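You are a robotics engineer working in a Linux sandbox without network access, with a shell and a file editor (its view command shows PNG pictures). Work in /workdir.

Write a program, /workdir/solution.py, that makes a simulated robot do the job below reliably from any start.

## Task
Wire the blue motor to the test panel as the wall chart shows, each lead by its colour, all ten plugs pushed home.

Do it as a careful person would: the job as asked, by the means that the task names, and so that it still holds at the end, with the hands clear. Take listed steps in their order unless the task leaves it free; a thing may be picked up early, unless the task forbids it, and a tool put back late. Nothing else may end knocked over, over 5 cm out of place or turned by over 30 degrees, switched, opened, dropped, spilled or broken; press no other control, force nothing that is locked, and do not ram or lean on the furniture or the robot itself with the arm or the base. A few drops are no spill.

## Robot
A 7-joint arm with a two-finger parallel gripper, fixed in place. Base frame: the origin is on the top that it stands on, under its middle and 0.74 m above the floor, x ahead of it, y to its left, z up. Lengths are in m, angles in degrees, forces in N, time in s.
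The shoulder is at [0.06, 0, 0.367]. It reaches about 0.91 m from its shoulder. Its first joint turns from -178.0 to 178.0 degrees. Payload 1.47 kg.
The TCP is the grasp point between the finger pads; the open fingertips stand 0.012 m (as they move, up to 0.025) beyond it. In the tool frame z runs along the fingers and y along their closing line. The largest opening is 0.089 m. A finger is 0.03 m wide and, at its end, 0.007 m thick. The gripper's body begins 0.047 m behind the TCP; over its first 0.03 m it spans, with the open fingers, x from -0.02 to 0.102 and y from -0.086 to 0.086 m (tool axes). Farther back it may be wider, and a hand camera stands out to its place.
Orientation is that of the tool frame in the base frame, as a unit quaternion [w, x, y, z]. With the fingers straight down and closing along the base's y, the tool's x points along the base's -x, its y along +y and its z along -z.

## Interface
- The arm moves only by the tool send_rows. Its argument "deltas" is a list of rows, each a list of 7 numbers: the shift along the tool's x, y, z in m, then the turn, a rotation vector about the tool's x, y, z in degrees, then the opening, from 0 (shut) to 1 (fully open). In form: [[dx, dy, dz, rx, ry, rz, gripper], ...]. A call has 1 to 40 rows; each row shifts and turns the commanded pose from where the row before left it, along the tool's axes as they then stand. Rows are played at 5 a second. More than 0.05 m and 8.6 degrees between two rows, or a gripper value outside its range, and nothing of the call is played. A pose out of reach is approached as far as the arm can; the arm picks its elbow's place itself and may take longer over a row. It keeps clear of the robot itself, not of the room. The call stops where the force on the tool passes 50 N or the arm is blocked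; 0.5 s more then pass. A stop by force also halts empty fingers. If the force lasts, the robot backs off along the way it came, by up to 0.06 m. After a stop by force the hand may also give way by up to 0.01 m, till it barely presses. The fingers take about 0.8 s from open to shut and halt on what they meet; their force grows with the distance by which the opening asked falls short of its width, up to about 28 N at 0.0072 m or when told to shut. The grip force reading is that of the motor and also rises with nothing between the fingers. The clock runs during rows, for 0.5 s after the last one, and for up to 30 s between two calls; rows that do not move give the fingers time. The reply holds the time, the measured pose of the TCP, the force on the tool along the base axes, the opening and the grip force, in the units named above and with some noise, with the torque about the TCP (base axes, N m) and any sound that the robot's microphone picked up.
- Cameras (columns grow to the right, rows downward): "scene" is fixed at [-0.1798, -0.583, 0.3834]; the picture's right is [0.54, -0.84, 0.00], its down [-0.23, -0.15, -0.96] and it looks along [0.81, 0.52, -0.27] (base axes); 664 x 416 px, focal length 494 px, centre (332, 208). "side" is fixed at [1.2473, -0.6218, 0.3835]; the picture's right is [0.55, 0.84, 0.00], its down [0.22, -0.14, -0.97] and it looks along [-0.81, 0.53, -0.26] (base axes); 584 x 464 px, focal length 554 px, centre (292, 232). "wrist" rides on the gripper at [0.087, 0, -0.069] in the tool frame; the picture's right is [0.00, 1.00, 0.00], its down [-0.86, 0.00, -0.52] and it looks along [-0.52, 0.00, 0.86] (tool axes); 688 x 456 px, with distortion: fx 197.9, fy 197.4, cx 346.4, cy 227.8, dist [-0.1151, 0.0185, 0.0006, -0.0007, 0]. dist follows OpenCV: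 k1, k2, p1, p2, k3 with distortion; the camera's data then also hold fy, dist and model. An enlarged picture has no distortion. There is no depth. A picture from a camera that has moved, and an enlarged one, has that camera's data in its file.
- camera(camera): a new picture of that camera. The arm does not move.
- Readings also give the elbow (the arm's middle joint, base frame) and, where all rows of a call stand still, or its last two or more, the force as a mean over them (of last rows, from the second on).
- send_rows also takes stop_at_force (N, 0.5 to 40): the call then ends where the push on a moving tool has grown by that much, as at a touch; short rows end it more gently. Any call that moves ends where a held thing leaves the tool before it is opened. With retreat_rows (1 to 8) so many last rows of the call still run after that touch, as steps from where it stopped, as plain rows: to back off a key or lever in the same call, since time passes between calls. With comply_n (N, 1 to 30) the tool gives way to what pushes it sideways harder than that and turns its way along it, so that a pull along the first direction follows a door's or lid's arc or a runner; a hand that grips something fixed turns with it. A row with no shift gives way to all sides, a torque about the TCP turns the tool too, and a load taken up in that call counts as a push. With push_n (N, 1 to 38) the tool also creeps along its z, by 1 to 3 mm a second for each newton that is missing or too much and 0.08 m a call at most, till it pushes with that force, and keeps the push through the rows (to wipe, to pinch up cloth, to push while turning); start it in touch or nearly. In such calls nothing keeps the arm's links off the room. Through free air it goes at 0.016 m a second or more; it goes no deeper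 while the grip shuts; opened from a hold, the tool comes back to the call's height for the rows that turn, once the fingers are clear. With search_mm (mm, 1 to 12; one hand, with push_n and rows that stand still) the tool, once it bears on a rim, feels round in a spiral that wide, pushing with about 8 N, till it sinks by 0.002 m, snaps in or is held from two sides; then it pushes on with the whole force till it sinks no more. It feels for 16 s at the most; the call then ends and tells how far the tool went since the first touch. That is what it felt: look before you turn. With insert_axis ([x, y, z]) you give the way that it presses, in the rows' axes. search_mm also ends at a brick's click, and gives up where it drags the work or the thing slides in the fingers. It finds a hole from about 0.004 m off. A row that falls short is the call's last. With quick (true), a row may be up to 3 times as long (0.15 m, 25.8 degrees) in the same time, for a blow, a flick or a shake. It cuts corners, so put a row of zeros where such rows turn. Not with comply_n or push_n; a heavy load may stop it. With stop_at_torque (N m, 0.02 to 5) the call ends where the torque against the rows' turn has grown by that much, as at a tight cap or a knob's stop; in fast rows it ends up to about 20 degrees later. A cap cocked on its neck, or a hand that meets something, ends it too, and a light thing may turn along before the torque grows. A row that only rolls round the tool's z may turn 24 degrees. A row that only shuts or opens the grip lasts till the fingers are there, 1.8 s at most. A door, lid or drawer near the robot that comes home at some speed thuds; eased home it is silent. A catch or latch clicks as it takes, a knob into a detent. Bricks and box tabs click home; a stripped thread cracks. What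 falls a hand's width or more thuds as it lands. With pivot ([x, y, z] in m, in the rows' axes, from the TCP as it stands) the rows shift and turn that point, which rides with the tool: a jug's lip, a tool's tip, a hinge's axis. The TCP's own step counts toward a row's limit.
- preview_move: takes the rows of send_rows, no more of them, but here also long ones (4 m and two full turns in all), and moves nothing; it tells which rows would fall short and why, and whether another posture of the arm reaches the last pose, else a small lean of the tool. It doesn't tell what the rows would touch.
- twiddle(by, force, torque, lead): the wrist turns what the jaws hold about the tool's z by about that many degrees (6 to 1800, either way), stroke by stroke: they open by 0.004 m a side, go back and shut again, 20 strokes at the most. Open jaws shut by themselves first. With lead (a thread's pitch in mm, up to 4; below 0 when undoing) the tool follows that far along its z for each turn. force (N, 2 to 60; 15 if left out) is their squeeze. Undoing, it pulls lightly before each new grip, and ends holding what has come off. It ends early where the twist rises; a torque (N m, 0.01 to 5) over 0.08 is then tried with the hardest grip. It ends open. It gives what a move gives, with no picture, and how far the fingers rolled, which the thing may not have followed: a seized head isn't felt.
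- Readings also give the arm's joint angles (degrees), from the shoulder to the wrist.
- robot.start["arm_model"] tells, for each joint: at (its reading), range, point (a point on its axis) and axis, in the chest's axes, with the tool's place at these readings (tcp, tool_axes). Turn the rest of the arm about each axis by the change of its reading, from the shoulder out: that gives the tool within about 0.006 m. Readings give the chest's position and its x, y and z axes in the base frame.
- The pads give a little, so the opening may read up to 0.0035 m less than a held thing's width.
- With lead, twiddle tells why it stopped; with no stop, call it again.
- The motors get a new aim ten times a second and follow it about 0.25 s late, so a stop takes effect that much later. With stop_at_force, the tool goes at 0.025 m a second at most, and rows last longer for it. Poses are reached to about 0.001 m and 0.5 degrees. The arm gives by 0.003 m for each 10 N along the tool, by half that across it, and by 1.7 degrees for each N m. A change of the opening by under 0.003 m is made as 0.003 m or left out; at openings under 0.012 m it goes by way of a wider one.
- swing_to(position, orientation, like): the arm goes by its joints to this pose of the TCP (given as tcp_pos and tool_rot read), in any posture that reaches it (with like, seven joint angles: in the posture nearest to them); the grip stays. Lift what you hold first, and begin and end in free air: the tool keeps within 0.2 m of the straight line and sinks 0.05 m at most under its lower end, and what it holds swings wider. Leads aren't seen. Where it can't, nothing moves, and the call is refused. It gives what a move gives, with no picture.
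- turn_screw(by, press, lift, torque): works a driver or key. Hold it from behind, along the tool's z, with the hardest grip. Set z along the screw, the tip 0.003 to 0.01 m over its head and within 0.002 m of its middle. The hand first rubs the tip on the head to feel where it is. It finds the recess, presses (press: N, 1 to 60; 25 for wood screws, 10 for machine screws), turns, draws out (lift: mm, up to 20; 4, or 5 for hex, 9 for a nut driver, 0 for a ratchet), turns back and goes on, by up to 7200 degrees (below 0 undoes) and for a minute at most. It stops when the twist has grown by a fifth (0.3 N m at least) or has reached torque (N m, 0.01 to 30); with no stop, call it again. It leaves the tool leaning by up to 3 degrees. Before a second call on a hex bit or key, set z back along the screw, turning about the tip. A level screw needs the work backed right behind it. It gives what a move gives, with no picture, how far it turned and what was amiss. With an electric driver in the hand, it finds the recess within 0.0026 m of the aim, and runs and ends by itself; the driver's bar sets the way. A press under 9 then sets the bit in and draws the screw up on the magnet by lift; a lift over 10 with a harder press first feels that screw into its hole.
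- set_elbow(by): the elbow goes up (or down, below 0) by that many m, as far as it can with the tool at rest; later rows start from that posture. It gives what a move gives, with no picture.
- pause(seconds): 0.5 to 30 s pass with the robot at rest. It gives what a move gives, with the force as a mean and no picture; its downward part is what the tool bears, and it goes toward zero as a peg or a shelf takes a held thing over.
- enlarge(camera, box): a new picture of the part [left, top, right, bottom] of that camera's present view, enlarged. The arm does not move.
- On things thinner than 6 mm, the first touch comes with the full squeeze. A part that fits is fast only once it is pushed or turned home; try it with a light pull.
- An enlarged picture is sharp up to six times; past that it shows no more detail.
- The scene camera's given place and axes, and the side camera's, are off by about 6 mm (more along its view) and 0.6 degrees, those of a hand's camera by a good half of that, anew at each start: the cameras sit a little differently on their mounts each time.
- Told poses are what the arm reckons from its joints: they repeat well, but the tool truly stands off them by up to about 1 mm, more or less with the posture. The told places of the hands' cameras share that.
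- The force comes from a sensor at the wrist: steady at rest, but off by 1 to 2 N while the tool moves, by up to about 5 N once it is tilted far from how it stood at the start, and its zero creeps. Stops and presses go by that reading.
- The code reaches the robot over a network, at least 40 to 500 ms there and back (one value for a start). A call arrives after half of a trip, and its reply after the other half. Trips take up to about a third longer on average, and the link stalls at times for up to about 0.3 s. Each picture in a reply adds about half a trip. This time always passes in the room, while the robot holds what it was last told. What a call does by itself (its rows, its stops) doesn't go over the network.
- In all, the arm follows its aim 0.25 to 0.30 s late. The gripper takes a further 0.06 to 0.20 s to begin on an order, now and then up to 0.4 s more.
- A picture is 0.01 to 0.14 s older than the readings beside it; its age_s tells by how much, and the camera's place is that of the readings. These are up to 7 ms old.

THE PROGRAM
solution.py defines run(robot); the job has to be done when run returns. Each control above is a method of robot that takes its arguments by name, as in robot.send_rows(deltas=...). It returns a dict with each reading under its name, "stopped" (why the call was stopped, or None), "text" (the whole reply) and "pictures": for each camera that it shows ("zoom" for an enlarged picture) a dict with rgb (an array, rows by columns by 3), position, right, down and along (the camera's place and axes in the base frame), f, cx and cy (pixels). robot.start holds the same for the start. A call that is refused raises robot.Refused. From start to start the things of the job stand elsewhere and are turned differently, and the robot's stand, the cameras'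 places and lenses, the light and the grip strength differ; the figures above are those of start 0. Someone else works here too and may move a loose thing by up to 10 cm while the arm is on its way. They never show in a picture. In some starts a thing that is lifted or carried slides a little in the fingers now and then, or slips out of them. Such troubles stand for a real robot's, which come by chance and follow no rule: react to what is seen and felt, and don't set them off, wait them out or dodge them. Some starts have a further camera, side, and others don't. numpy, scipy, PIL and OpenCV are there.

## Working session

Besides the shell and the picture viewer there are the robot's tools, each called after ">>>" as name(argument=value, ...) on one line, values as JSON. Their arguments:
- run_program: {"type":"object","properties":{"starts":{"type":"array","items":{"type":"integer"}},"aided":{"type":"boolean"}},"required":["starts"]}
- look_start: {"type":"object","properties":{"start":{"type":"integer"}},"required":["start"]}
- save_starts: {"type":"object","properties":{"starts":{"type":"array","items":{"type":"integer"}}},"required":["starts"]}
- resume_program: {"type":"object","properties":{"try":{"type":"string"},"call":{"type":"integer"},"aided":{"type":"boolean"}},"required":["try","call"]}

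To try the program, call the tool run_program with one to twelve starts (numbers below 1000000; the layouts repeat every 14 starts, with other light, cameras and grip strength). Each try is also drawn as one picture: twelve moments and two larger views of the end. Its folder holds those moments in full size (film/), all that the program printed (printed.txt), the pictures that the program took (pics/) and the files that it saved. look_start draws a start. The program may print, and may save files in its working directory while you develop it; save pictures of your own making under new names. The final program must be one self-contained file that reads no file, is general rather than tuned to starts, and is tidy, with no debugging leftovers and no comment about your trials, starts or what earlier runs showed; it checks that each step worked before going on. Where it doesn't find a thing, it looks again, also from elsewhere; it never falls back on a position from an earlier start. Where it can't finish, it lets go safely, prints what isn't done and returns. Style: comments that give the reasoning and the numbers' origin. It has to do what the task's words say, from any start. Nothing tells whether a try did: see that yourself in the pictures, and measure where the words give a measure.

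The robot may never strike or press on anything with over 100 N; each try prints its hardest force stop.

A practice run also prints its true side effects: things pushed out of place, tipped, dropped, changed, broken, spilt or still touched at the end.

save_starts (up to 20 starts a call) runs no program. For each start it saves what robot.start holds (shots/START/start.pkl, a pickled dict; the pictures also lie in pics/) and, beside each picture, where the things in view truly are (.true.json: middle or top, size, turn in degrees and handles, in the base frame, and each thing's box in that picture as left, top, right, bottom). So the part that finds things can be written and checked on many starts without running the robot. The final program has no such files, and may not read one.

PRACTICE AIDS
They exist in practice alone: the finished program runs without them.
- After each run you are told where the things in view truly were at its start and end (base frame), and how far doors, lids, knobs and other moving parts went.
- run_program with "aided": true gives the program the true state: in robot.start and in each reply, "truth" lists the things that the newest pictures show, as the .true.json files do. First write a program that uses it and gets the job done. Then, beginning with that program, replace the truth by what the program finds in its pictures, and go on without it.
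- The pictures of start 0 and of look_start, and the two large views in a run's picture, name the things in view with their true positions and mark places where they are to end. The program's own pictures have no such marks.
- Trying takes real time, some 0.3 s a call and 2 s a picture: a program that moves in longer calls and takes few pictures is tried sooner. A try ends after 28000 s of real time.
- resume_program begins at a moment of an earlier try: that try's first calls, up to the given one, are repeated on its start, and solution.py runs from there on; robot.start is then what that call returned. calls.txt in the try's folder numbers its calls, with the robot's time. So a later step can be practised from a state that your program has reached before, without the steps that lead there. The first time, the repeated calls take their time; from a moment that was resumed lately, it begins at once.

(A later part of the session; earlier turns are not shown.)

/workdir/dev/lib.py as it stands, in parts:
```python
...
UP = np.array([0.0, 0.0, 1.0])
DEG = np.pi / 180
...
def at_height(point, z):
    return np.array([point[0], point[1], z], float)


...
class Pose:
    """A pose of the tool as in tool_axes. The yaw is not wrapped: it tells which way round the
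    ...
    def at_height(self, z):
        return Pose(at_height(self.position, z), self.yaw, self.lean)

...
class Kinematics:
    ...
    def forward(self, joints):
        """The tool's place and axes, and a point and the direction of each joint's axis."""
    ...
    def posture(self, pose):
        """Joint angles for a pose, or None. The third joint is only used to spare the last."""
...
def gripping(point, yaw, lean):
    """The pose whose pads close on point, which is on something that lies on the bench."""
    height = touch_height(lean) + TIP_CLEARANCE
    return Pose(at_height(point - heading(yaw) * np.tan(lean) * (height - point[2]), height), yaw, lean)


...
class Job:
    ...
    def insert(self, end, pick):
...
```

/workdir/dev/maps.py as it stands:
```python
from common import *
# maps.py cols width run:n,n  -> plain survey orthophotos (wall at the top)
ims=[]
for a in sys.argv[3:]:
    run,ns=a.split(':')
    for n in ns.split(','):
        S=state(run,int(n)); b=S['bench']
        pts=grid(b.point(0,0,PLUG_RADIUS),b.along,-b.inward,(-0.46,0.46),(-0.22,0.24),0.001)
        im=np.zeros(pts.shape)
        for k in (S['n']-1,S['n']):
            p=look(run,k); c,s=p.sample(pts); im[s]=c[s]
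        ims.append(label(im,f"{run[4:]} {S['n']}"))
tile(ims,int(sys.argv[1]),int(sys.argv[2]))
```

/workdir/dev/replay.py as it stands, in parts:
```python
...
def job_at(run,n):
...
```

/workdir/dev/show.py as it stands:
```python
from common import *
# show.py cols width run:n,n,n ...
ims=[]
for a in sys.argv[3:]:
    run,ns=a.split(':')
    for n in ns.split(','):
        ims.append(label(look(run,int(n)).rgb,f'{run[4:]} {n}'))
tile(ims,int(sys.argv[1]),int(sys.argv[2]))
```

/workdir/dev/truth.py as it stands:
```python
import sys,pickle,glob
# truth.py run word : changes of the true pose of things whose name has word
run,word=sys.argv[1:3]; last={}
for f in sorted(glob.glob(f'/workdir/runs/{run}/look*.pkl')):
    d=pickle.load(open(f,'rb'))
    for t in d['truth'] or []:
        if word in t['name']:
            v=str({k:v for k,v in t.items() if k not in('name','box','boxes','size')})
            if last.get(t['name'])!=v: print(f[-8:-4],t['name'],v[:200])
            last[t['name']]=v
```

>>> run_program(starts=[4,5,6,7,8,9,10,11,12,13], aided=true)

```text
start 4: the program ran to its end; ended at 21 s after 20 calls; force stops 0; side effects: none; picture: runs/013_start4/film.png
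truly, at the start (base frame, m): red test lead middle [0.501, 0.375, 0.003]; red plug middle [0.342, 0.205, 0.006], turned -92.0 degrees; red plug middle [0.66, 0.545, 0.006], turned -73.0 degrees; black test lead middle [0.283, 0.309, 0.004]; black plug middle [0.163, 0.116, 0.007], turned -45.0 degrees; black plug middle [0.384, 0.517, 0.006], turned 144.0 degrees; yellow test lead middle [0.46, 0.417, 0.003]; yellow plug middle [0.288, 0.26, 0.006], turned -77.0 degrees; yellow plug middle [0.632, 0.574, 0.006], turned -112.0 degrees; blue test lead middle [0.344, 0.366, 0.004]; blue plug middle [0.168, 0.215, 0.006], turned -77.0 degrees; blue plug middle [0.519, 0.518, 0.006], turned -53.0 degrees; green test lead middle [0.388, 0.464, 0.003]; green plug middle [0.218, 0.308, 0.006], turned -40.0 degrees; green plug middle [0.562, 0.618, 0.006], turned -48.0 degrees; grey test panel middle [0.147, 0.445, 0.07], turned 37.0 degrees
truly, at the end (base frame, m): red test lead middle [0.501, 0.375, 0.003]; red plug middle [0.342, 0.205, 0.006], turned -92.0 degrees; red plug middle [0.66, 0.545, 0.006], turned -73.0 degrees; black test lead middle [0.283, 0.309, 0.004]; black plug middle [0.163, 0.116, 0.007], turned -45.0 degrees; black plug middle [0.384, 0.517, 0.006], turned 144.0 degrees; yellow test lead middle [0.46, 0.417, 0.003]; yellow plug middle [0.288, 0.26, 0.006], turned -77.0 degrees; yellow plug middle [0.632, 0.574, 0.006], turned -112.0 degrees; blue test lead middle [0.344, 0.366, 0.004]; blue plug middle [0.168, 0.215, 0.006], turned -77.0 degrees; blue plug middle [0.519, 0.518, 0.006], turned -53.0 degrees; green test lead middle [0.388, 0.464, 0.003]; green plug middle [0.218, 0.308, 0.006], turned -40.0 degrees; green plug middle [0.562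, 0.618, 0.006], turned -48.0 degrees; grey test panel middle [0.147, 0.445, 0.07], turned 37.0 degrees

start 5: the program ran to its end; ended at 20 s after 21 calls; force stops 0; side effects: none; picture: runs/013_start5/film.png
truly, at the start (base frame, m): red test lead middle [0.5, 0.349, 0.003]; red plug middle [0.329, 0.191, 0.006], turned 165.0 degrees; red plug middle [0.672, 0.506, 0.006], turned -90.0 degrees; black test lead middle [0.394, 0.281, 0.003]; black plug middle [0.236, 0.11, 0.006], turned -70.0 degrees; black plug middle [0.553, 0.452, 0.006], turned -80.0 degrees; yellow test lead middle [0.475, 0.43, 0.003]; yellow plug middle [0.316, 0.259, 0.006], turned -71.0 degrees; yellow plug middle [0.634, 0.6, 0.006], turned -104.0 degrees; blue test lead middle [0.316, 0.331, 0.003]; blue plug middle [0.161, 0.158, 0.006], turned -134.0 degrees; blue plug middle [0.471, 0.505, 0.006], turned -72.0 degrees; green test lead middle [0.343, 0.421, 0.003]; green plug middle [0.181, 0.253, 0.006], turned -101.0 degrees; green plug middle [0.505, 0.589, 0.006], turned -64.0 degrees; grey test panel middle [0.124, 0.364, 0.07], turned 38.0 degrees
truly, at the end (base frame, m): red test lead middle [0.5, 0.349, 0.003]; red plug middle [0.329, 0.191, 0.006], turned 165.0 degrees; red plug middle [0.672, 0.506, 0.006], turned -90.0 degrees; black test lead middle [0.394, 0.281, 0.003]; black plug middle [0.236, 0.11, 0.006], turned -70.0 degrees; black plug middle [0.553, 0.452, 0.006], turned -80.0 degrees; yellow test lead middle [0.475, 0.43, 0.003]; yellow plug middle [0.316, 0.259, 0.006], turned -71.0 degrees; yellow plug middle [0.634, 0.6, 0.006], turned -104.0 degrees; blue test lead middle [0.316, 0.331, 0.003]; blue plug middle [0.161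, 0.158, 0.006], turned -134.0 degrees; blue plug middle [0.471, 0.505, 0.006], turned -72.0 degrees; green test lead middle [0.343, 0.421, 0.003]; green plug middle [0.181, 0.253, 0.006], turned -101.0 degrees; green plug middle [0.505, 0.589, 0.006], turned -64.0 degrees; grey test panel middle [0.124, 0.364, 0.07], turned 38.0 degrees

start 6: the program ran to its end; ended at 25 s after 19 calls; force stops 0; side effects: none; picture: runs/013_start6/film.png
truly, at the start (base frame, m): red test lead middle [0.593, -0.263, 0.003]; red plug middle [0.36, -0.257, 0.006], turned -140.0 degrees; red plug middle [0.826, -0.269, 0.006], turned -121.0 degrees; black test lead middle [0.46, -0.216, 0.003]; black plug middle [0.227, -0.221, 0.006], turned -115.0 degrees; black plug middle [0.693, -0.212, 0.006], turned -127.0 degrees; yellow test lead middle [0.549, -0.168, 0.003]; yellow plug middle [0.317, -0.187, 0.006], turned -113.0 degrees; yellow plug middle [0.782, -0.15, 0.006], turned -146.0 degrees; blue test lead middle [0.459, -0.054, 0.003]; blue plug middle [0.226, -0.058, 0.006], turned 179.0 degrees; blue plug middle [0.692, -0.049, 0.006], turned -119.0 degrees; green test lead middle [0.644, -0.142, 0.003]; green plug middle [0.412, -0.154, 0.006], turned -144.0 degrees; green plug middle [0.877, -0.129, 0.006], turned -107.0 degrees
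truly, at the end (base frame, m): red test lead middle [0.593, -0.263, 0.003]; red plug middle [0.36, -0.257, 0.006], turned -140.0 degrees; red plug middle [0.826, -0.269, 0.006], turned -121.0 degrees; black test lead middle [0.46, -0.216, 0.003]; black plug middle [0.227, -0.221, 0.006], turned -115.0 degrees; black plug middle [0.693, -0.212, 0.006], turned -127.0 degrees; yellow test lead middle [0.549, -0.168, 0.003]; yellow plug middle [0.317, -0.187, 0.006], turned -113.0 degrees; yellow plug middle [0.782, -0.15, 0.006], turned -146.0 degrees; blue test lead middle [0.459, -0.054, 0.003]; blue plug middle [0.226, -0.058, 0.006], turned 179.0 degrees; blue plug middle [0.692, -0.049, 0.006], turned -119.0 degrees; green test lead middle [0.644, -0.142, 0.003]; green plug middle [0.412, -0.154, 0.006], turned -144.0 degrees; green plug middle [0.877, -0.129, 0.006], turned -107.0 degrees; grey test panel middle [0.389, 0.03, 0.07], turned 3.0 degrees

start 7: the program ran to its end; ended at 20 s after 20 calls; force stops 0; side effects: none; picture: runs/013_start7/film.png
truly, at the start (base frame, m): red test lead middle [0.286, -0.498, 0.003]; red plug middle [0.113, -0.343, 0.006], turned 180.0 degrees; red plug middle [0.46, -0.654, 0.006], turned -161.0 degrees; black test lead middle [0.22, -0.395, 0.003]; black plug middle [0.05, -0.236, 0.006], turned -160.0 degrees; black plug middle [0.39, -0.554, 0.006], turned -171.0 degrees; yellow test lead middle [0.363, -0.459, 0.003]; yellow plug middle [0.196, -0.297, 0.006], turned -162.0 degrees; yellow plug middle [0.531, -0.621, 0.006], turned 165.0 degrees; blue test lead middle [0.311, -0.325, 0.003]; blue plug middle [0.154, -0.152, 0.006], turned 130.0 degrees; blue plug middle [0.468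, -0.497, 0.006], turned -168.0 degrees; green test lead middle [0.391, -0.377, 0.003]; green plug middle [0.246, -0.194, 0.006], turned 161.0 degrees; green plug middle [0.536, -0.559, 0.006], turned -162.0 degrees; grey test panel middle [0.384, -0.152, 0.07], turned -51.0 degrees
truly, at the end (base frame, m): red test lead middle [0.286, -0.498, 0.003]; red plug middle [0.113, -0.343, 0.006], turned 180.0 degrees; red plug middle [0.46, -0.654, 0.006], turned -161.0 degrees; black test lead middle [0.22, -0.395, 0.003]; black plug middle [0.05, -0.236, 0.006], turned -160.0 degrees; black plug middle [0.39, -0.554, 0.006], turned -171.0 degrees; yellow test lead middle [0.363, -0.459, 0.003]; yellow plug middle [0.196, -0.297, 0.006], turned -162.0 degrees; yellow plug middle [0.531, -0.621, 0.006], turned 165.0 degrees; blue test lead middle [0.311, -0.325, 0.003]; blue plug middle [0.154, -0.152, 0.006], turned 130.0 degrees; blue plug middle [0.468, -0.497, 0.006], turned -168.0 degrees; green test lead middle [0.391, -0.377, 0.003]; green plug middle [0.246, -0.194, 0.006], turned 161.0 degrees; green plug middle [0.536, -0.559, 0.006], turned -162.0 degrees; grey test panel middle [0.384, -0.152, 0.07], turned -51.0 degrees

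start 8: the program ran to its end; ended at 21 s after 22 calls; force stops 0; side effects: none; picture: runs/013_start8/film.png
truly, at the start (base frame, m): red test lead middle [0.549, -0.232, 0.004]; red plug middle [0.324, -0.29, 0.006], turned 109.0 degrees; red plug middle [0.78, -0.221, 0.006], turned -94.0 degrees; black test lead middle [0.464, -0.227, 0.003]; black plug middle [0.232, -0.244, 0.006], turned 170.0 degrees; black plug middle [0.692, -0.186, 0.007], turned 19.0 degrees; yellow test lead middle [0.596, -0.165, 0.003]; yellow plug middle [0.364, -0.188, 0.006], turned -122.0 degrees; yellow plug middle [0.828, -0.142, 0.006], turned -152.0 degrees; blue test lead middle [0.421, -0.16, 0.003]; blue plug middle [0.188, -0.166, 0.006], turned -166.0 degrees; blue plug middle [0.653, -0.141, 0.006], turned -113.0 degrees; green test lead middle [0.564, -0.095, 0.003]; green plug middle [0.331, -0.103, 0.006], turned -145.0 degrees; green plug middle [0.797, -0.087, 0.006], turned -108.0 degrees; grey test panel middle [0.35, 0.042, 0.07], turned 5.0 degrees
truly, at the end (base frame, m): red test lead middle [0.549, -0.232, 0.004]; red plug middle [0.324, -0.29, 0.006], turned 109.0 degrees; red plug middle [0.78, -0.221, 0.006], turned -94.0 degrees; black test lead middle [0.464, -0.227, 0.003]; black plug middle [0.232, -0.244, 0.006], turned 170.0 degrees; black plug middle [0.692, -0.186, 0.007], turned 19.0 degrees; yellow test lead middle [0.596, -0.165, 0.003]; yellow plug middle [0.364, -0.188, 0.006], turned -122.0 degrees; yellow plug middle [0.828, -0.142, 0.006], turned -152.0 degrees; blue test lead middle [0.421, -0.16, 0.003]; blue plug middle [0.188, -0.166, 0.006], turned -166.0 degrees; blue plug middle [0.653, -0.141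, 0.006], turned -113.0 degrees; green test lead middle [0.564, -0.095, 0.003]; green plug middle [0.331, -0.103, 0.006], turned -145.0 degrees; green plug middle [0.797, -0.087, 0.006], turned -108.0 degrees; rewound blue motor middle [0.616, 0.017, 0.07], turned 3.0 degrees

start 9: the program ran to its end; ended at 18 s after 19 calls; force stops 0; side effects: none; picture: runs/013_start9/film.png
truly, at the start (base frame, m): red test lead middle [0.301, -0.521, 0.003]; red plug middle [0.138, -0.355, 0.006], turned 176.0 degrees; red plug middle [0.465, -0.687, 0.006], turned -165.0 degrees; black test lead middle [0.239, -0.387, 0.003]; black plug middle [0.072, -0.224, 0.006], turned 172.0 degrees; black plug middle [0.39, -0.563, 0.006], turned 152.0 degrees; yellow test lead middle [0.351, -0.472, 0.003]; yellow plug middle [0.192, -0.302, 0.006], turned -170.0 degrees; yellow plug middle [0.509, -0.643, 0.006], turned 153.0 degrees; blue test lead middle [0.353, -0.353, 0.003]; blue plug middle [0.22, -0.162, 0.006], turned 73.0 degrees; blue plug middle [0.487, -0.544, 0.006], turned -170.0 degrees; green test lead middle [0.479, -0.388, 0.003]; green plug middle [0.308, -0.231, 0.006], turned 145.0 degrees; green plug middle [0.663, -0.531, 0.006], turned -165.0 degrees; grey test panel middle [0.37, -0.148, 0.07], turned -45.0 degrees
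truly, at the end (base frame, m): red test lead middle [0.301, -0.521, 0.003]; red plug middle [0.138, -0.355, 0.006], turned 176.0 degrees; red plug middle [0.465, -0.687, 0.006], turned -165.0 degrees; black test lead middle [0.239, -0.387, 0.003]; black plug middle [0.072, -0.224, 0.006], turned 172.0 degrees; black plug middle [0.39, -0.563, 0.006], turned 152.0 degrees; yellow test lead middle [0.351, -0.472, 0.003]; yellow plug middle [0.192, -0.302, 0.006], turned -170.0 degrees; yellow plug middle [0.509, -0.643, 0.006], turned 153.0 degrees; blue test lead middle [0.353, -0.353, 0.003]; blue plug middle [0.22, -0.162, 0.006], turned 73.0 degrees; blue plug middle [0.487, -0.544, 0.006], turned -170.0 degrees; green test lead middle [0.479, -0.388, 0.003]; green plug middle [0.308, -0.231, 0.006], turned 145.0 degrees; green plug middle [0.663, -0.531, 0.006], turned -165.0 degrees; grey test panel middle [0.37, -0.148, 0.07], turned -45.0 degrees

start 10: the program ran to its end; ended at 22 s after 23 calls; force stops 0; side effects: none; picture: runs/013_start10/film.png
truly, at the start (base frame, m): red test lead middle [0.453, 0.177, 0.003]; red plug middle [0.686, 0.178, 0.006], turned 42.0 degrees; red plug middle [0.22, 0.177, 0.006], turned 60.0 degrees; black test lead middle [0.632, 0.091, 0.003]; black plug middle [0.856, 0.031, 0.006], turned 72.0 degrees; black plug middle [0.409, 0.153, 0.006], turned -105.0 degrees; yellow test lead middle [0.452, 0.131, 0.003]; yellow plug middle [0.685, 0.124, 0.006], turned 19.0 degrees; yellow plug middle [0.219, 0.14, 0.006], turned 27.0 degrees; blue test lead middle [0.63, 0.098, 0.004]; blue plug middle [0.86, 0.133, 0.006], turned 86.0 degrees; blue plug middle [0.4, 0.083, 0.006], turned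 -90.0 degrees; green test lead middle [0.431, -0.027, 0.003]; green plug middle [0.661, 0.009, 0.006], turned 42.0 degrees; green plug middle [0.201, -0.065, 0.006], turned 79.0 degrees; rewound blue motor middle [0.428, -0.129, 0.07], turned 168.0 degrees
truly, at the end (base frame, m): red test lead middle [0.453, 0.177, 0.003]; red plug middle [0.686, 0.178, 0.006], turned 42.0 degrees; red plug middle [0.22, 0.177, 0.006], turned 60.0 degrees; black test lead middle [0.632, 0.091, 0.003]; black plug middle [0.856, 0.031, 0.006], turned 72.0 degrees; black plug middle [0.409, 0.153, 0.006], turned -105.0 degrees; yellow test lead middle [0.452, 0.131, 0.003]; yellow plug middle [0.685, 0.124, 0.006], turned 19.0 degrees; yellow plug middle [0.219, 0.14, 0.006], turned 27.0 degrees; blue test lead middle [0.63, 0.098, 0.004]; blue plug middle [0.86, 0.133, 0.006], turned 86.0 degrees; blue plug middle [0.4, 0.083, 0.006], turned -90.0 degrees; green test lead middle [0.431, -0.027, 0.003]; green plug middle [0.661, 0.009, 0.006], turned 42.0 degrees; green plug middle [0.201, -0.065, 0.006], turned 79.0 degrees; rewound blue motor middle [0.428, -0.129, 0.07], turned 168.0 degrees

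start 11: the program ran to its end; ended at 19 s after 21 calls; force stops 0; side effects: none; picture: runs/013_start11/film.png
truly, at the start (base frame, m): red test lead middle [0.624, -0.24, 0.003]; red plug middle [0.392, -0.247, 0.006], turned -137.0 degrees; red plug middle [0.857, -0.233, 0.006], turned -118.0 degrees; black test lead middle [0.437, -0.196, 0.003]; black plug middle [0.204, -0.189, 0.006], turned -118.0 degrees; black plug middle [0.67, -0.204, 0.006], turned -130.0 degrees; yellow test lead middle [0.658, -0.098, 0.003]; yellow plug middle [0.441, -0.039, 0.006], turned -101.0 degrees; yellow plug middle [0.871, -0.157, 0.006], turned -92.0 degrees; blue test lead middle [0.479, -0.152, 0.003]; blue plug middle [0.246, -0.153, 0.006], turned 170.0 degrees; blue plug middle [0.712, -0.152, 0.006], turned -112.0 degrees; green test lead middle [0.562, -0.1, 0.004]; green plug middle [0.332, -0.066, 0.006], turned -172.0 degrees; green plug middle [0.793, -0.122, 0.006], turned -82.0 degrees
truly, at the end (base frame, m): red test lead middle [0.624, -0.24, 0.003]; red plug middle [0.392, -0.247, 0.006], turned -137.0 degrees; red plug middle [0.857, -0.233, 0.006], turned -118.0 degrees; black test lead middle [0.437, -0.196, 0.003]; black plug middle [0.204, -0.189, 0.006], turned -118.0 degrees; black plug middle [0.67, -0.204, 0.006], turned -130.0 degrees; yellow test lead middle [0.658, -0.098, 0.003]; yellow plug middle [0.441, -0.039, 0.006], turned -101.0 degrees; yellow plug middle [0.871, -0.157, 0.006], turned -92.0 degrees; blue test lead middle [0.479, -0.152, 0.003]; blue plug middle [0.246, -0.153, 0.006], turned 170.0 degrees; blue plug middle [0.712, -0.152, 0.006], turned -112.0 degrees; green test lead middle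 [0.562, -0.1, 0.004]; green plug middle [0.332, -0.066, 0.006], turned -172.0 degrees; green plug middle [0.793, -0.122, 0.006], turned -82.0 degrees; rewound blue motor middle [0.668, 0.041, 0.07], turned 0.0 degrees

start 12: the program crashed; ended at 25 s after 23 calls; force stops 0; side effects: none; picture: runs/013_start12/film.png
truly, at the start (base frame, m): red test lead middle [0.499, 0.269, 0.003]; red plug middle [0.342, 0.096, 0.006], turned -91.0 degrees; red plug middle [0.655, 0.442, 0.006], turned -72.0 degrees; black test lead middle [0.414, 0.298, 0.004]; black plug middle [0.243, 0.14, 0.006], turned -85.0 degrees; black plug middle [0.567, 0.472, 0.007], turned 59.0 degrees; yellow test lead middle [0.512, 0.391, 0.003]; yellow plug middle [0.329, 0.246, 0.006], turned -79.0 degrees; yellow plug middle [0.694, 0.536, 0.006], turned -150.0 degrees; blue test lead middle [0.333, 0.383, 0.003]; blue plug middle [0.186, 0.202, 0.006], turned -131.0 degrees; blue plug middle [0.48, 0.564, 0.006], turned -70.0 degrees; green test lead middle [0.37, 0.508, 0.003]; green plug middle [0.217, 0.332, 0.006], turned -98.0 degrees; green plug middle [0.523, 0.684, 0.006], turned -61.0 degrees; grey test panel middle [0.13, 0.461, 0.07], turned 51.0 degrees
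truly, at the end (base frame, m): red test lead middle [0.499, 0.269, 0.003]; red plug middle [0.342, 0.096, 0.006], turned -91.0 degrees; red plug middle [0.655, 0.442, 0.006], turned -72.0 degrees; black test lead middle [0.414, 0.298, 0.004]; black plug middle [0.243, 0.14, 0.006], turned -85.0 degrees; black plug middle [0.567, 0.472, 0.007], turned 59.0 degrees; yellow test lead middle [0.512, 0.391, 0.003]; yellow plug middle [0.329, 0.246, 0.006], turned -79.0 degrees; yellow plug middle [0.694, 0.536, 0.006], turned -150.0 degrees; blue test lead middle [0.333, 0.383, 0.003]; blue plug middle [0.186, 0.202, 0.006], turned -131.0 degrees; blue plug middle [0.48, 0.564, 0.006], turned -70.0 degrees; green test lead middle [0.37, 0.508, 0.003]; green plug middle [0.217, 0.332, 0.006], turned -98.0 degrees; green plug middle [0.523, 0.684, 0.006], turned -61.0 degrees; grey test panel middle [0.13, 0.461, 0.07], turned 51.0 degrees
Traceback (most recent call last):
  File "solution.py", line 1644, in run
    job.read_wiring(job.locate_devices())
    ~~~~~~~~~~~~~~~^^^^^^^^^^^^^^^^^^^^^^
  File "solution.py", line 1305, in read_wiring
    raise Trouble("the chart could not be read")
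<run_path>.Trouble: the chart could not be read

start 13: the program ran to its end; ended at 34 s after 20 calls; force stops 0; side effects: none; picture: runs/013_start13/film.png
truly, at the start (base frame, m): red test lead middle [0.46, 0.181, 0.003]; red plug middle [0.292, 0.019, 0.006], turned -95.0 degrees; red plug middle [0.628, 0.342, 0.006], turned -76.0 degrees; black test lead middle [0.422, 0.207, 0.003]; black plug middle [0.258, 0.041, 0.006], turned -71.0 degrees; black plug middle [0.587, 0.372, 0.006], turned -83.0 degrees; yellow test lead middle [0.461, 0.299, 0.003]; yellow plug middle [0.31, 0.121, 0.006], turned -68.0 degrees; yellow plug middle [0.612, 0.476, 0.006], turned -102.0 degrees; blue test lead middle [0.359, 0.253, 0.003]; blue plug middle [0.201, 0.082, 0.006], turned -134.0 degrees; blue plug middle [0.517, 0.425, 0.006], turned -73.0 degrees; green test lead middle [0.412, 0.346, 0.003]; green plug middle [0.254, 0.174, 0.006], turned -100.0 degrees; green plug middle [0.568, 0.518, 0.006], turned -63.0 degrees
truly, at the end (base frame, m): red test lead middle [0.46, 0.181, 0.003]; red plug middle [0.292, 0.019, 0.006], turned -95.0 degrees; red plug middle [0.628, 0.342, 0.006], turned -76.0 degrees; black test lead middle [0.422, 0.207, 0.003]; black plug middle [0.258, 0.041, 0.006], turned -71.0 degrees; black plug middle [0.587, 0.372, 0.006], turned -83.0 degrees; yellow test lead middle [0.461, 0.299, 0.003]; yellow plug middle [0.31, 0.121, 0.006], turned -68.0 degrees; yellow plug middle [0.612, 0.476, 0.006], turned -102.0 degrees; blue test lead middle [0.359, 0.253, 0.003]; blue plug middle [0.201, 0.082, 0.006], turned -134.0 degrees; blue plug middle [0.517, 0.425, 0.006], turned -73.0 degrees; green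 test lead middle [0.412, 0.346, 0.003]; green plug middle [0.254, 0.174, 0.006], turned -100.0 degrees; green plug middle [0.568, 0.518, 0.006], turned -63.0 degrees; grey test panel middle [0.209, 0.331, 0.07], turned 44.0 degrees
```

```bash
cd /workdir
ls runs/013_start12 | grep look | tail -4; python3 dev/show.py 2 640 013_start12:17,19,21,23; cp v/a.png v/b.png; python3 dev/maps.py 3 560 013_start4:99 013_start5:99 013_start6:99 013_start7:99 013_start8:99 013_start9:99 013_start10:99 013_start11:99 013_start13:99
```

```text
look0017.pkl
look0019.pkl
look0021.pkl
look0023.pkl
```

View /workdir/v/b.png

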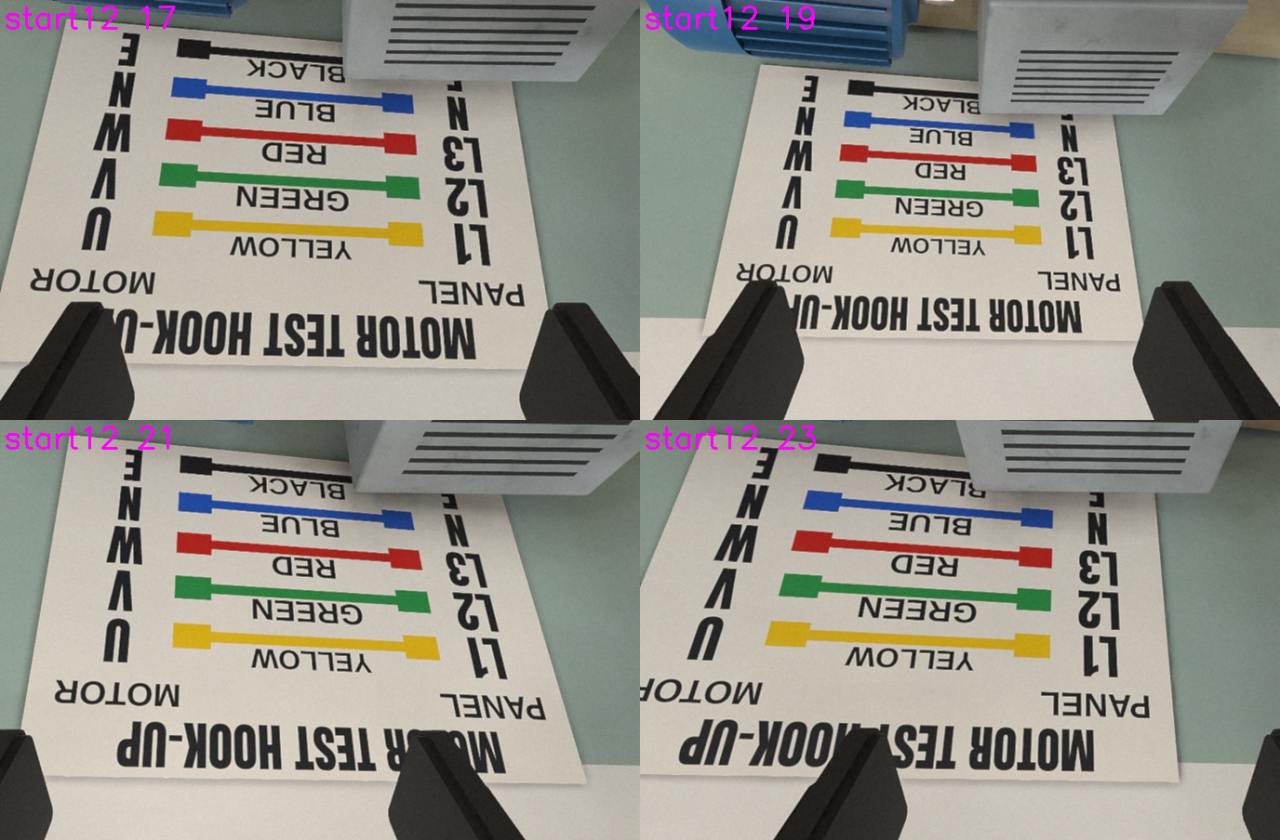

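View /workdir/v/a.png

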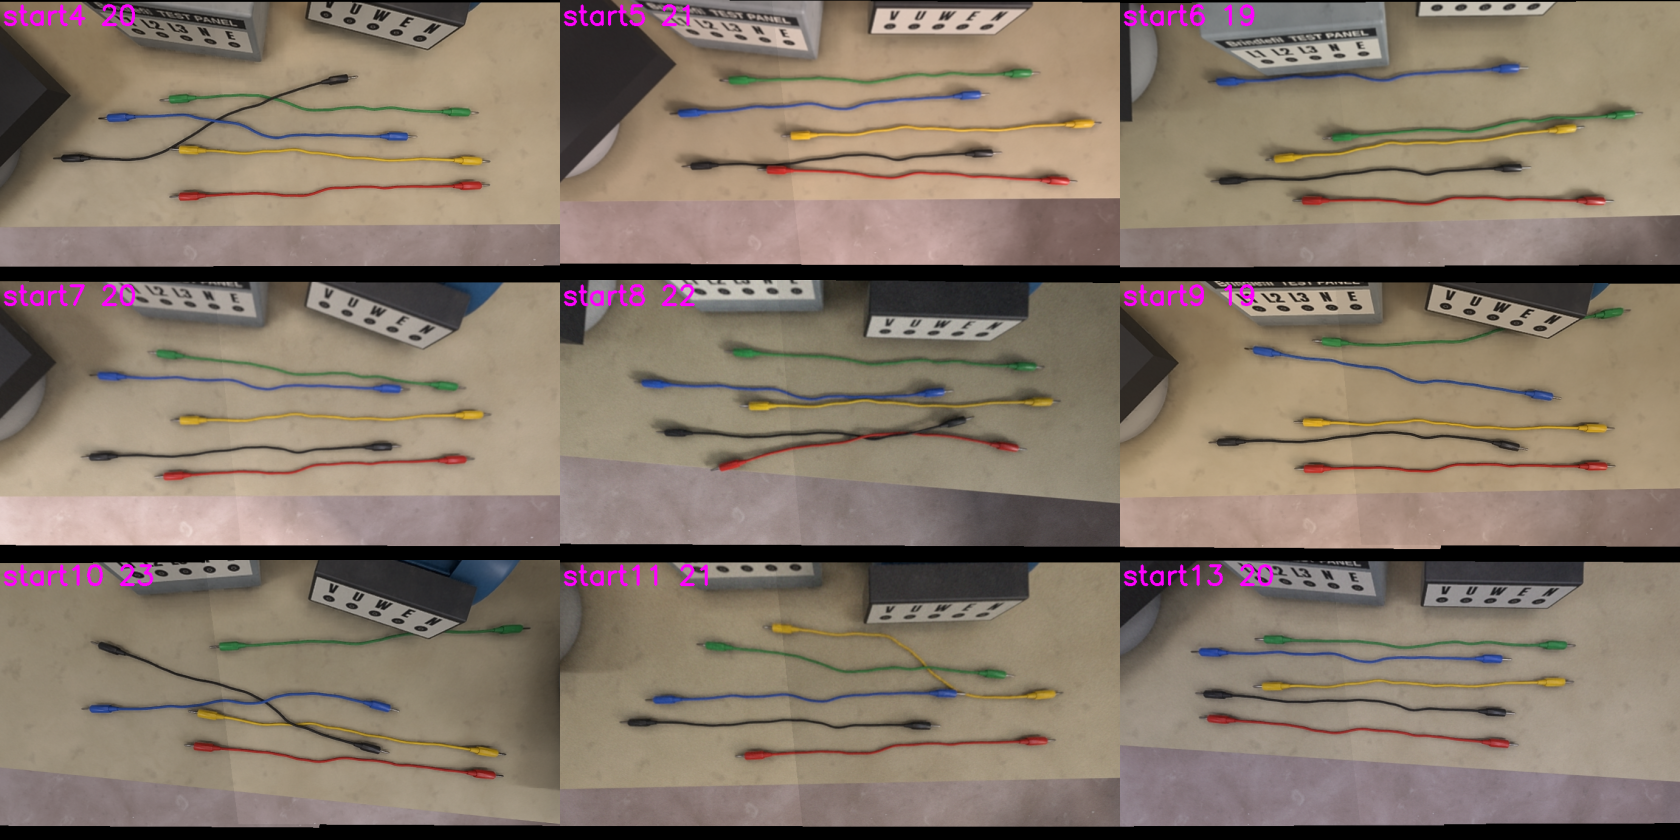

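```bash
cd /workdir && cat > dev/push.py <<'E'
from common import *
import re
from replay import job_at
run=sys.argv[1]; a,b=int(sys.argv[2]),int(sys.argv[3]); name=sys.argv[4]
job,m,pics,n=job_at(run,a)
d=[d for d in job.devices if d.name==name][0]; F=np.array([d.along,d.inward,UP])
p0=None
for l in open(f'/workdir/runs/{run}/trace.txt'):
    k=int(l.split()[0])
    if a<=k<=b and 'enlarge' not in l:
        p,f,J=[np.array(eval(x)) for x in re.search(r't \S+ (\[.*?\]) F (\[.*?\]) gap \S+ J (\[.*?\])',l).groups()]
        A=job.arm.kinematics.forward(np.radians(J))[1]
        if p0 is None: p0,A0=p,A
        print(k,np.round(F@(p-p0)*1000,1),np.round(F@f,1),'rot',np.round(F@cv2.Rodrigues(A@A0.T)[0].ravel()/DEG,1),'snap' if 'snap' in l else '')
E
python3 dev/push.py 011_start3 337 354 motor; python3 dev/push.py 011_start3 212 226 panel;  python3 dev/push.py 011_start2 527 539 panel
```

```text
337 [0. 0. 0.] [ 0.4 -0.2  0.2] rot [0. 0. 0.] 
338 [-1.1 10.2  0.3] [-1.2 -4.1  1.2] rot [-0.2  0.2 -0.2] 
339 [-1.  11.1  0.3] [-1.8 -5.6  1.1] rot [-0.3  0.3 -0.2] 
340 [-1.1 14.4  0.2] [-2.2 -5.7  1.2] rot [-0.2  0.2 -0.1] 
341 [-1.2 16.2  0.3] [-2.  -5.8  0.8] rot [-0.3  0.2 -0.1] 
342 [-1.  16.9  0.2] [-2.5 -7.9  1. ] rot [-0.5  0.2 -0.2] 
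343 [-1.  17.2  0.2] [ -1.5 -10.6   0.3] rot [-0.5  0.2 -0.3] 
344 [-1.1 17.2  0.2] [ -1.8 -11.9   0.4] rot [-0.5  0.1 -0.4] 
345 [-1.1 17.3  0.2] [ -2.6 -14.6   0.8] rot [-0.5  0.1 -0.5] 
346 [-1.1 17.3  0.2] [ -1.6 -16.8   0. ] rot [-0.7  0.2 -0.6] 
347 [-1.2 17.5  0.3] [ -0.7 -18.7  -0.8] rot [-0.9  0.1 -0.8] 
348 [-1.4 17.5  0.3] [ -1.6 -21.3  -0.6] rot [-1.1  0.2 -0.9] 
349 [-1.4 17.6  0.3] [ -0.6 -23.5  -1.3] rot [-1.3 -0.  -0.9] 
350 [-1.5 17.7  0.3] [ -1.4 -26.   -1.3] rot [-1.5  0.1 -1. ] 
351 [-1.4 17.9  0.4] [ -0.3 -28.8  -1.8] rot [-1.8  0.1 -1.1] 
352 [-1.7 18.3  0.3] [ -0.6 -29.9  -1.3] rot [-2.   0.2 -1.3] 
353 [-1.8 18.6  0.3] [ -1.4 -32.8  -1.1] rot [-2.3  0.1 -1.3] 
354 [-1.5 29.5  0. ] [ -0.8 -22.9  -0.8] rot [-2.2  0.1 -1.1] snap
212 [0. 0. 0.] [ 0.1 -0.3  0.7] rot [0. 0. 0.] 
213 [ 0.   0.  -0.1] [ 0.1 -0.3  0.7] rot [0. 0. 0.] 
214 [-0.  -0.1  0.9] [-0.2 -0.4  0.2] rot [-0.  -0.1  0. ] 
215 [-0.5 10.4  0.8] [-1.8 -7.2  0.1] rot [-0.3  0.1 -0.1] 
216 [-0.5 14.4  1. ] [-2.  -5.1  0.1] rot [-0.2  0.1 -0. ] 
217 [-0.5 15.8  1. ] [-2.4 -6.7  0.5] rot [-0.3  0.  -0.1] 
218 [-0.4 16.2  1.1] [-2.8 -9.3  0.4] rot [-0.5  0.2 -0.2] 
219 [-0.6 17.   1.1] [ -3.  -12.3   0. ] rot [-0.7  0.  -0.2] 
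220 [-0.7 17.3  1.1] [ -3.5 -15.3  -0.2] rot [-0.6  0.  -0.5] 
221 [-0.7 17.5  1.1] [ -2.6 -18.4  -0.8] rot [-0.7  0.2 -0.5] 
222 [-0.8 17.6  1.1] [ -3.5 -22.8  -0.2] rot [-0.8  0.2 -0.7] 
223 [-0.8 17.5  1.2] [ -3.  -25.4  -0.9] rot [-1.1 -0.  -0.8] 
224 [-1.  19.5  1.1] [ -2.7 -27.   -1.5] rot [-1.3 -0.  -1.2] 
225 [-0.9 19.8  1.1] [ -4.2 -30.4  -1. ] rot [-1.5  0.1 -1.2] 
226 [-0.5 27.1  0.7] [ -2.7 -22.6  -1.3] rot [-1.2  0.1 -0.6] snap
527 [0. 0. 0.] [ 0.4 -0.3  0.2] rot [0. 0. 0.] 
528 [ 0.7 11.5  0.8] [ 0.9 -6.3 -0.3] rot [-0.4 -0.2 -0.3] 
529 [ 0.8 12.6  0.9] [  0.9 -10.1  -1.3] rot [-0.6 -0.3 -0.4] 
530 [ 0.8 12.8  1. ] [ -0.2 -15.4  -1.1] rot [-0.7 -0.1 -0.6] 
531 [ 0.6 13.7  0.4] [  0.1 -19.   -1.9] rot [-0.7 -0.2 -0.6] 
532 [ 0.6 13.7  0.5] [  0.  -21.8  -2.4] rot [-0.7 -0.2 -0.8] 
533 [ 0.6 13.9  0.5] [ -0.  -27.6  -2.6] rot [-1.  -0.3 -1. ] 
534 [ 0.5 14.1  0.5] [ -1.5 -32.4  -2.2] rot [-1.4 -0.2 -1.1] 
535 [ 0.9 23.3  0.7] [  0.  -18.1  -0.8] rot [-0.9 -0.2 -0.8] 
536 [ 0.7 23.4  0.7] [ -0.  -21.7  -1.1] rot [-0.9 -0.2 -1.1] 
537 [ 0.8 23.5  0.7] [  0.1 -27.5  -2.1] rot [-1.  -0.2 -1.1] 
538 [ 0.7 23.7  0.7] [ -1.4 -31.7  -1.5] rot [-1.3 -0.2 -1.2] 
539 [ 0.6 28.6  0.5] [  0.6 -27.1  -4.3] rot [-1.1 -0.2 -1. ] snap
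```

```bash
cd /workdir
cat > /tmp/env.py <<'E'
import sys; sys.path.insert(0,'/workdir/dev')
from replay import *
job,m,pics,n=job_at('011_start0',27)
K=job.arm.kinematics
for lean in (6,12,20):
  for roll in (0,100,150,170,180,190,200):
    ok=[]
    for r in np.arange(0.12,0.86,0.01):
        g=gripping(np.array([0.06+r,0,0.0065]),np.pi-roll*DEG,lean*DEG)
        if all(K.posture(g.at_height(z)) is not None for z in (0.022,0.12,0.24)): ok.append(r)
    print(lean,roll,(round(ok[0],2),round(ok[-1],2),len(ok)) if ok else None,end=' | ')
  print()
E
python3 /tmp/env.py; sed -n 216,219p runs/011_start2/trace.txt | cut -c1-420
```

```text
6 0 (np.float64(0.2), np.float64(0.68), 49) | 6 100 (np.float64(0.23), np.float64(0.71), 49) | 6 150 (np.float64(0.25), np.float64(0.73), 46) | 6 170 (np.float64(0.27), np.float64(0.73), 45) | 6 180 (np.float64(0.56), np.float64(0.72), 17) | 6 190 None | 6 200 None | 
12 0 (np.float64(0.17), np.float64(0.65), 49) | 12 100 (np.float64(0.23), np.float64(0.71), 49) | 12 150 (np.float64(0.27), np.float64(0.75), 46) | 12 170 (np.float64(0.29), np.float64(0.76), 45) | 12 180 (np.float64(0.56), np.float64(0.75), 20) | 12 190 None | 12 200 None | 
20 0 (np.float64(0.13), np.float64(0.61), 49) | 20 100 (np.float64(0.21), np.float64(0.72), 52) | 20 150 (np.float64(0.31), np.float64(0.78), 48) | 20 170 (np.float64(0.39), np.float64(0.79), 37) | 20 180 (np.float64(0.56), np.float64(0.79), 24) | 20 190 None | 20 200 None | 
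216 enlarge {'camera': 'wrist', 'box': [329, 14, 630, 243]} 0 t None None F None gap None J None   []
217 enlarge {'camera': 'wrist', 'box': [69, 14, 366, 243]} 0 t None None F None gap None J None   []
218 send_rows {} 1 t 293.5 [0.3341, -0.3604, 0.3261] F [0.2, -0.2, 0.2] gap 0.024 J [-45.8, -3.7, -5.1, 121.5, -4.6, 61.3, 79.0]   []
220 send_rows {} 1 t 294.4 [0.3341, -0.3604, 0.3261] F [0.1, -0.3, 0.2] gap 0.024 J [-45.8, -3.7, -5.1, 121.5, -4.6, 61.3, 79.0]   []
```

```bash
cd /workdir && python3 dev/show.py 5 330 011_start0:54,56,58,70,443,445,447,460,292,296 011_start2:522,524,526,541,562
```

```text
(no output)
```

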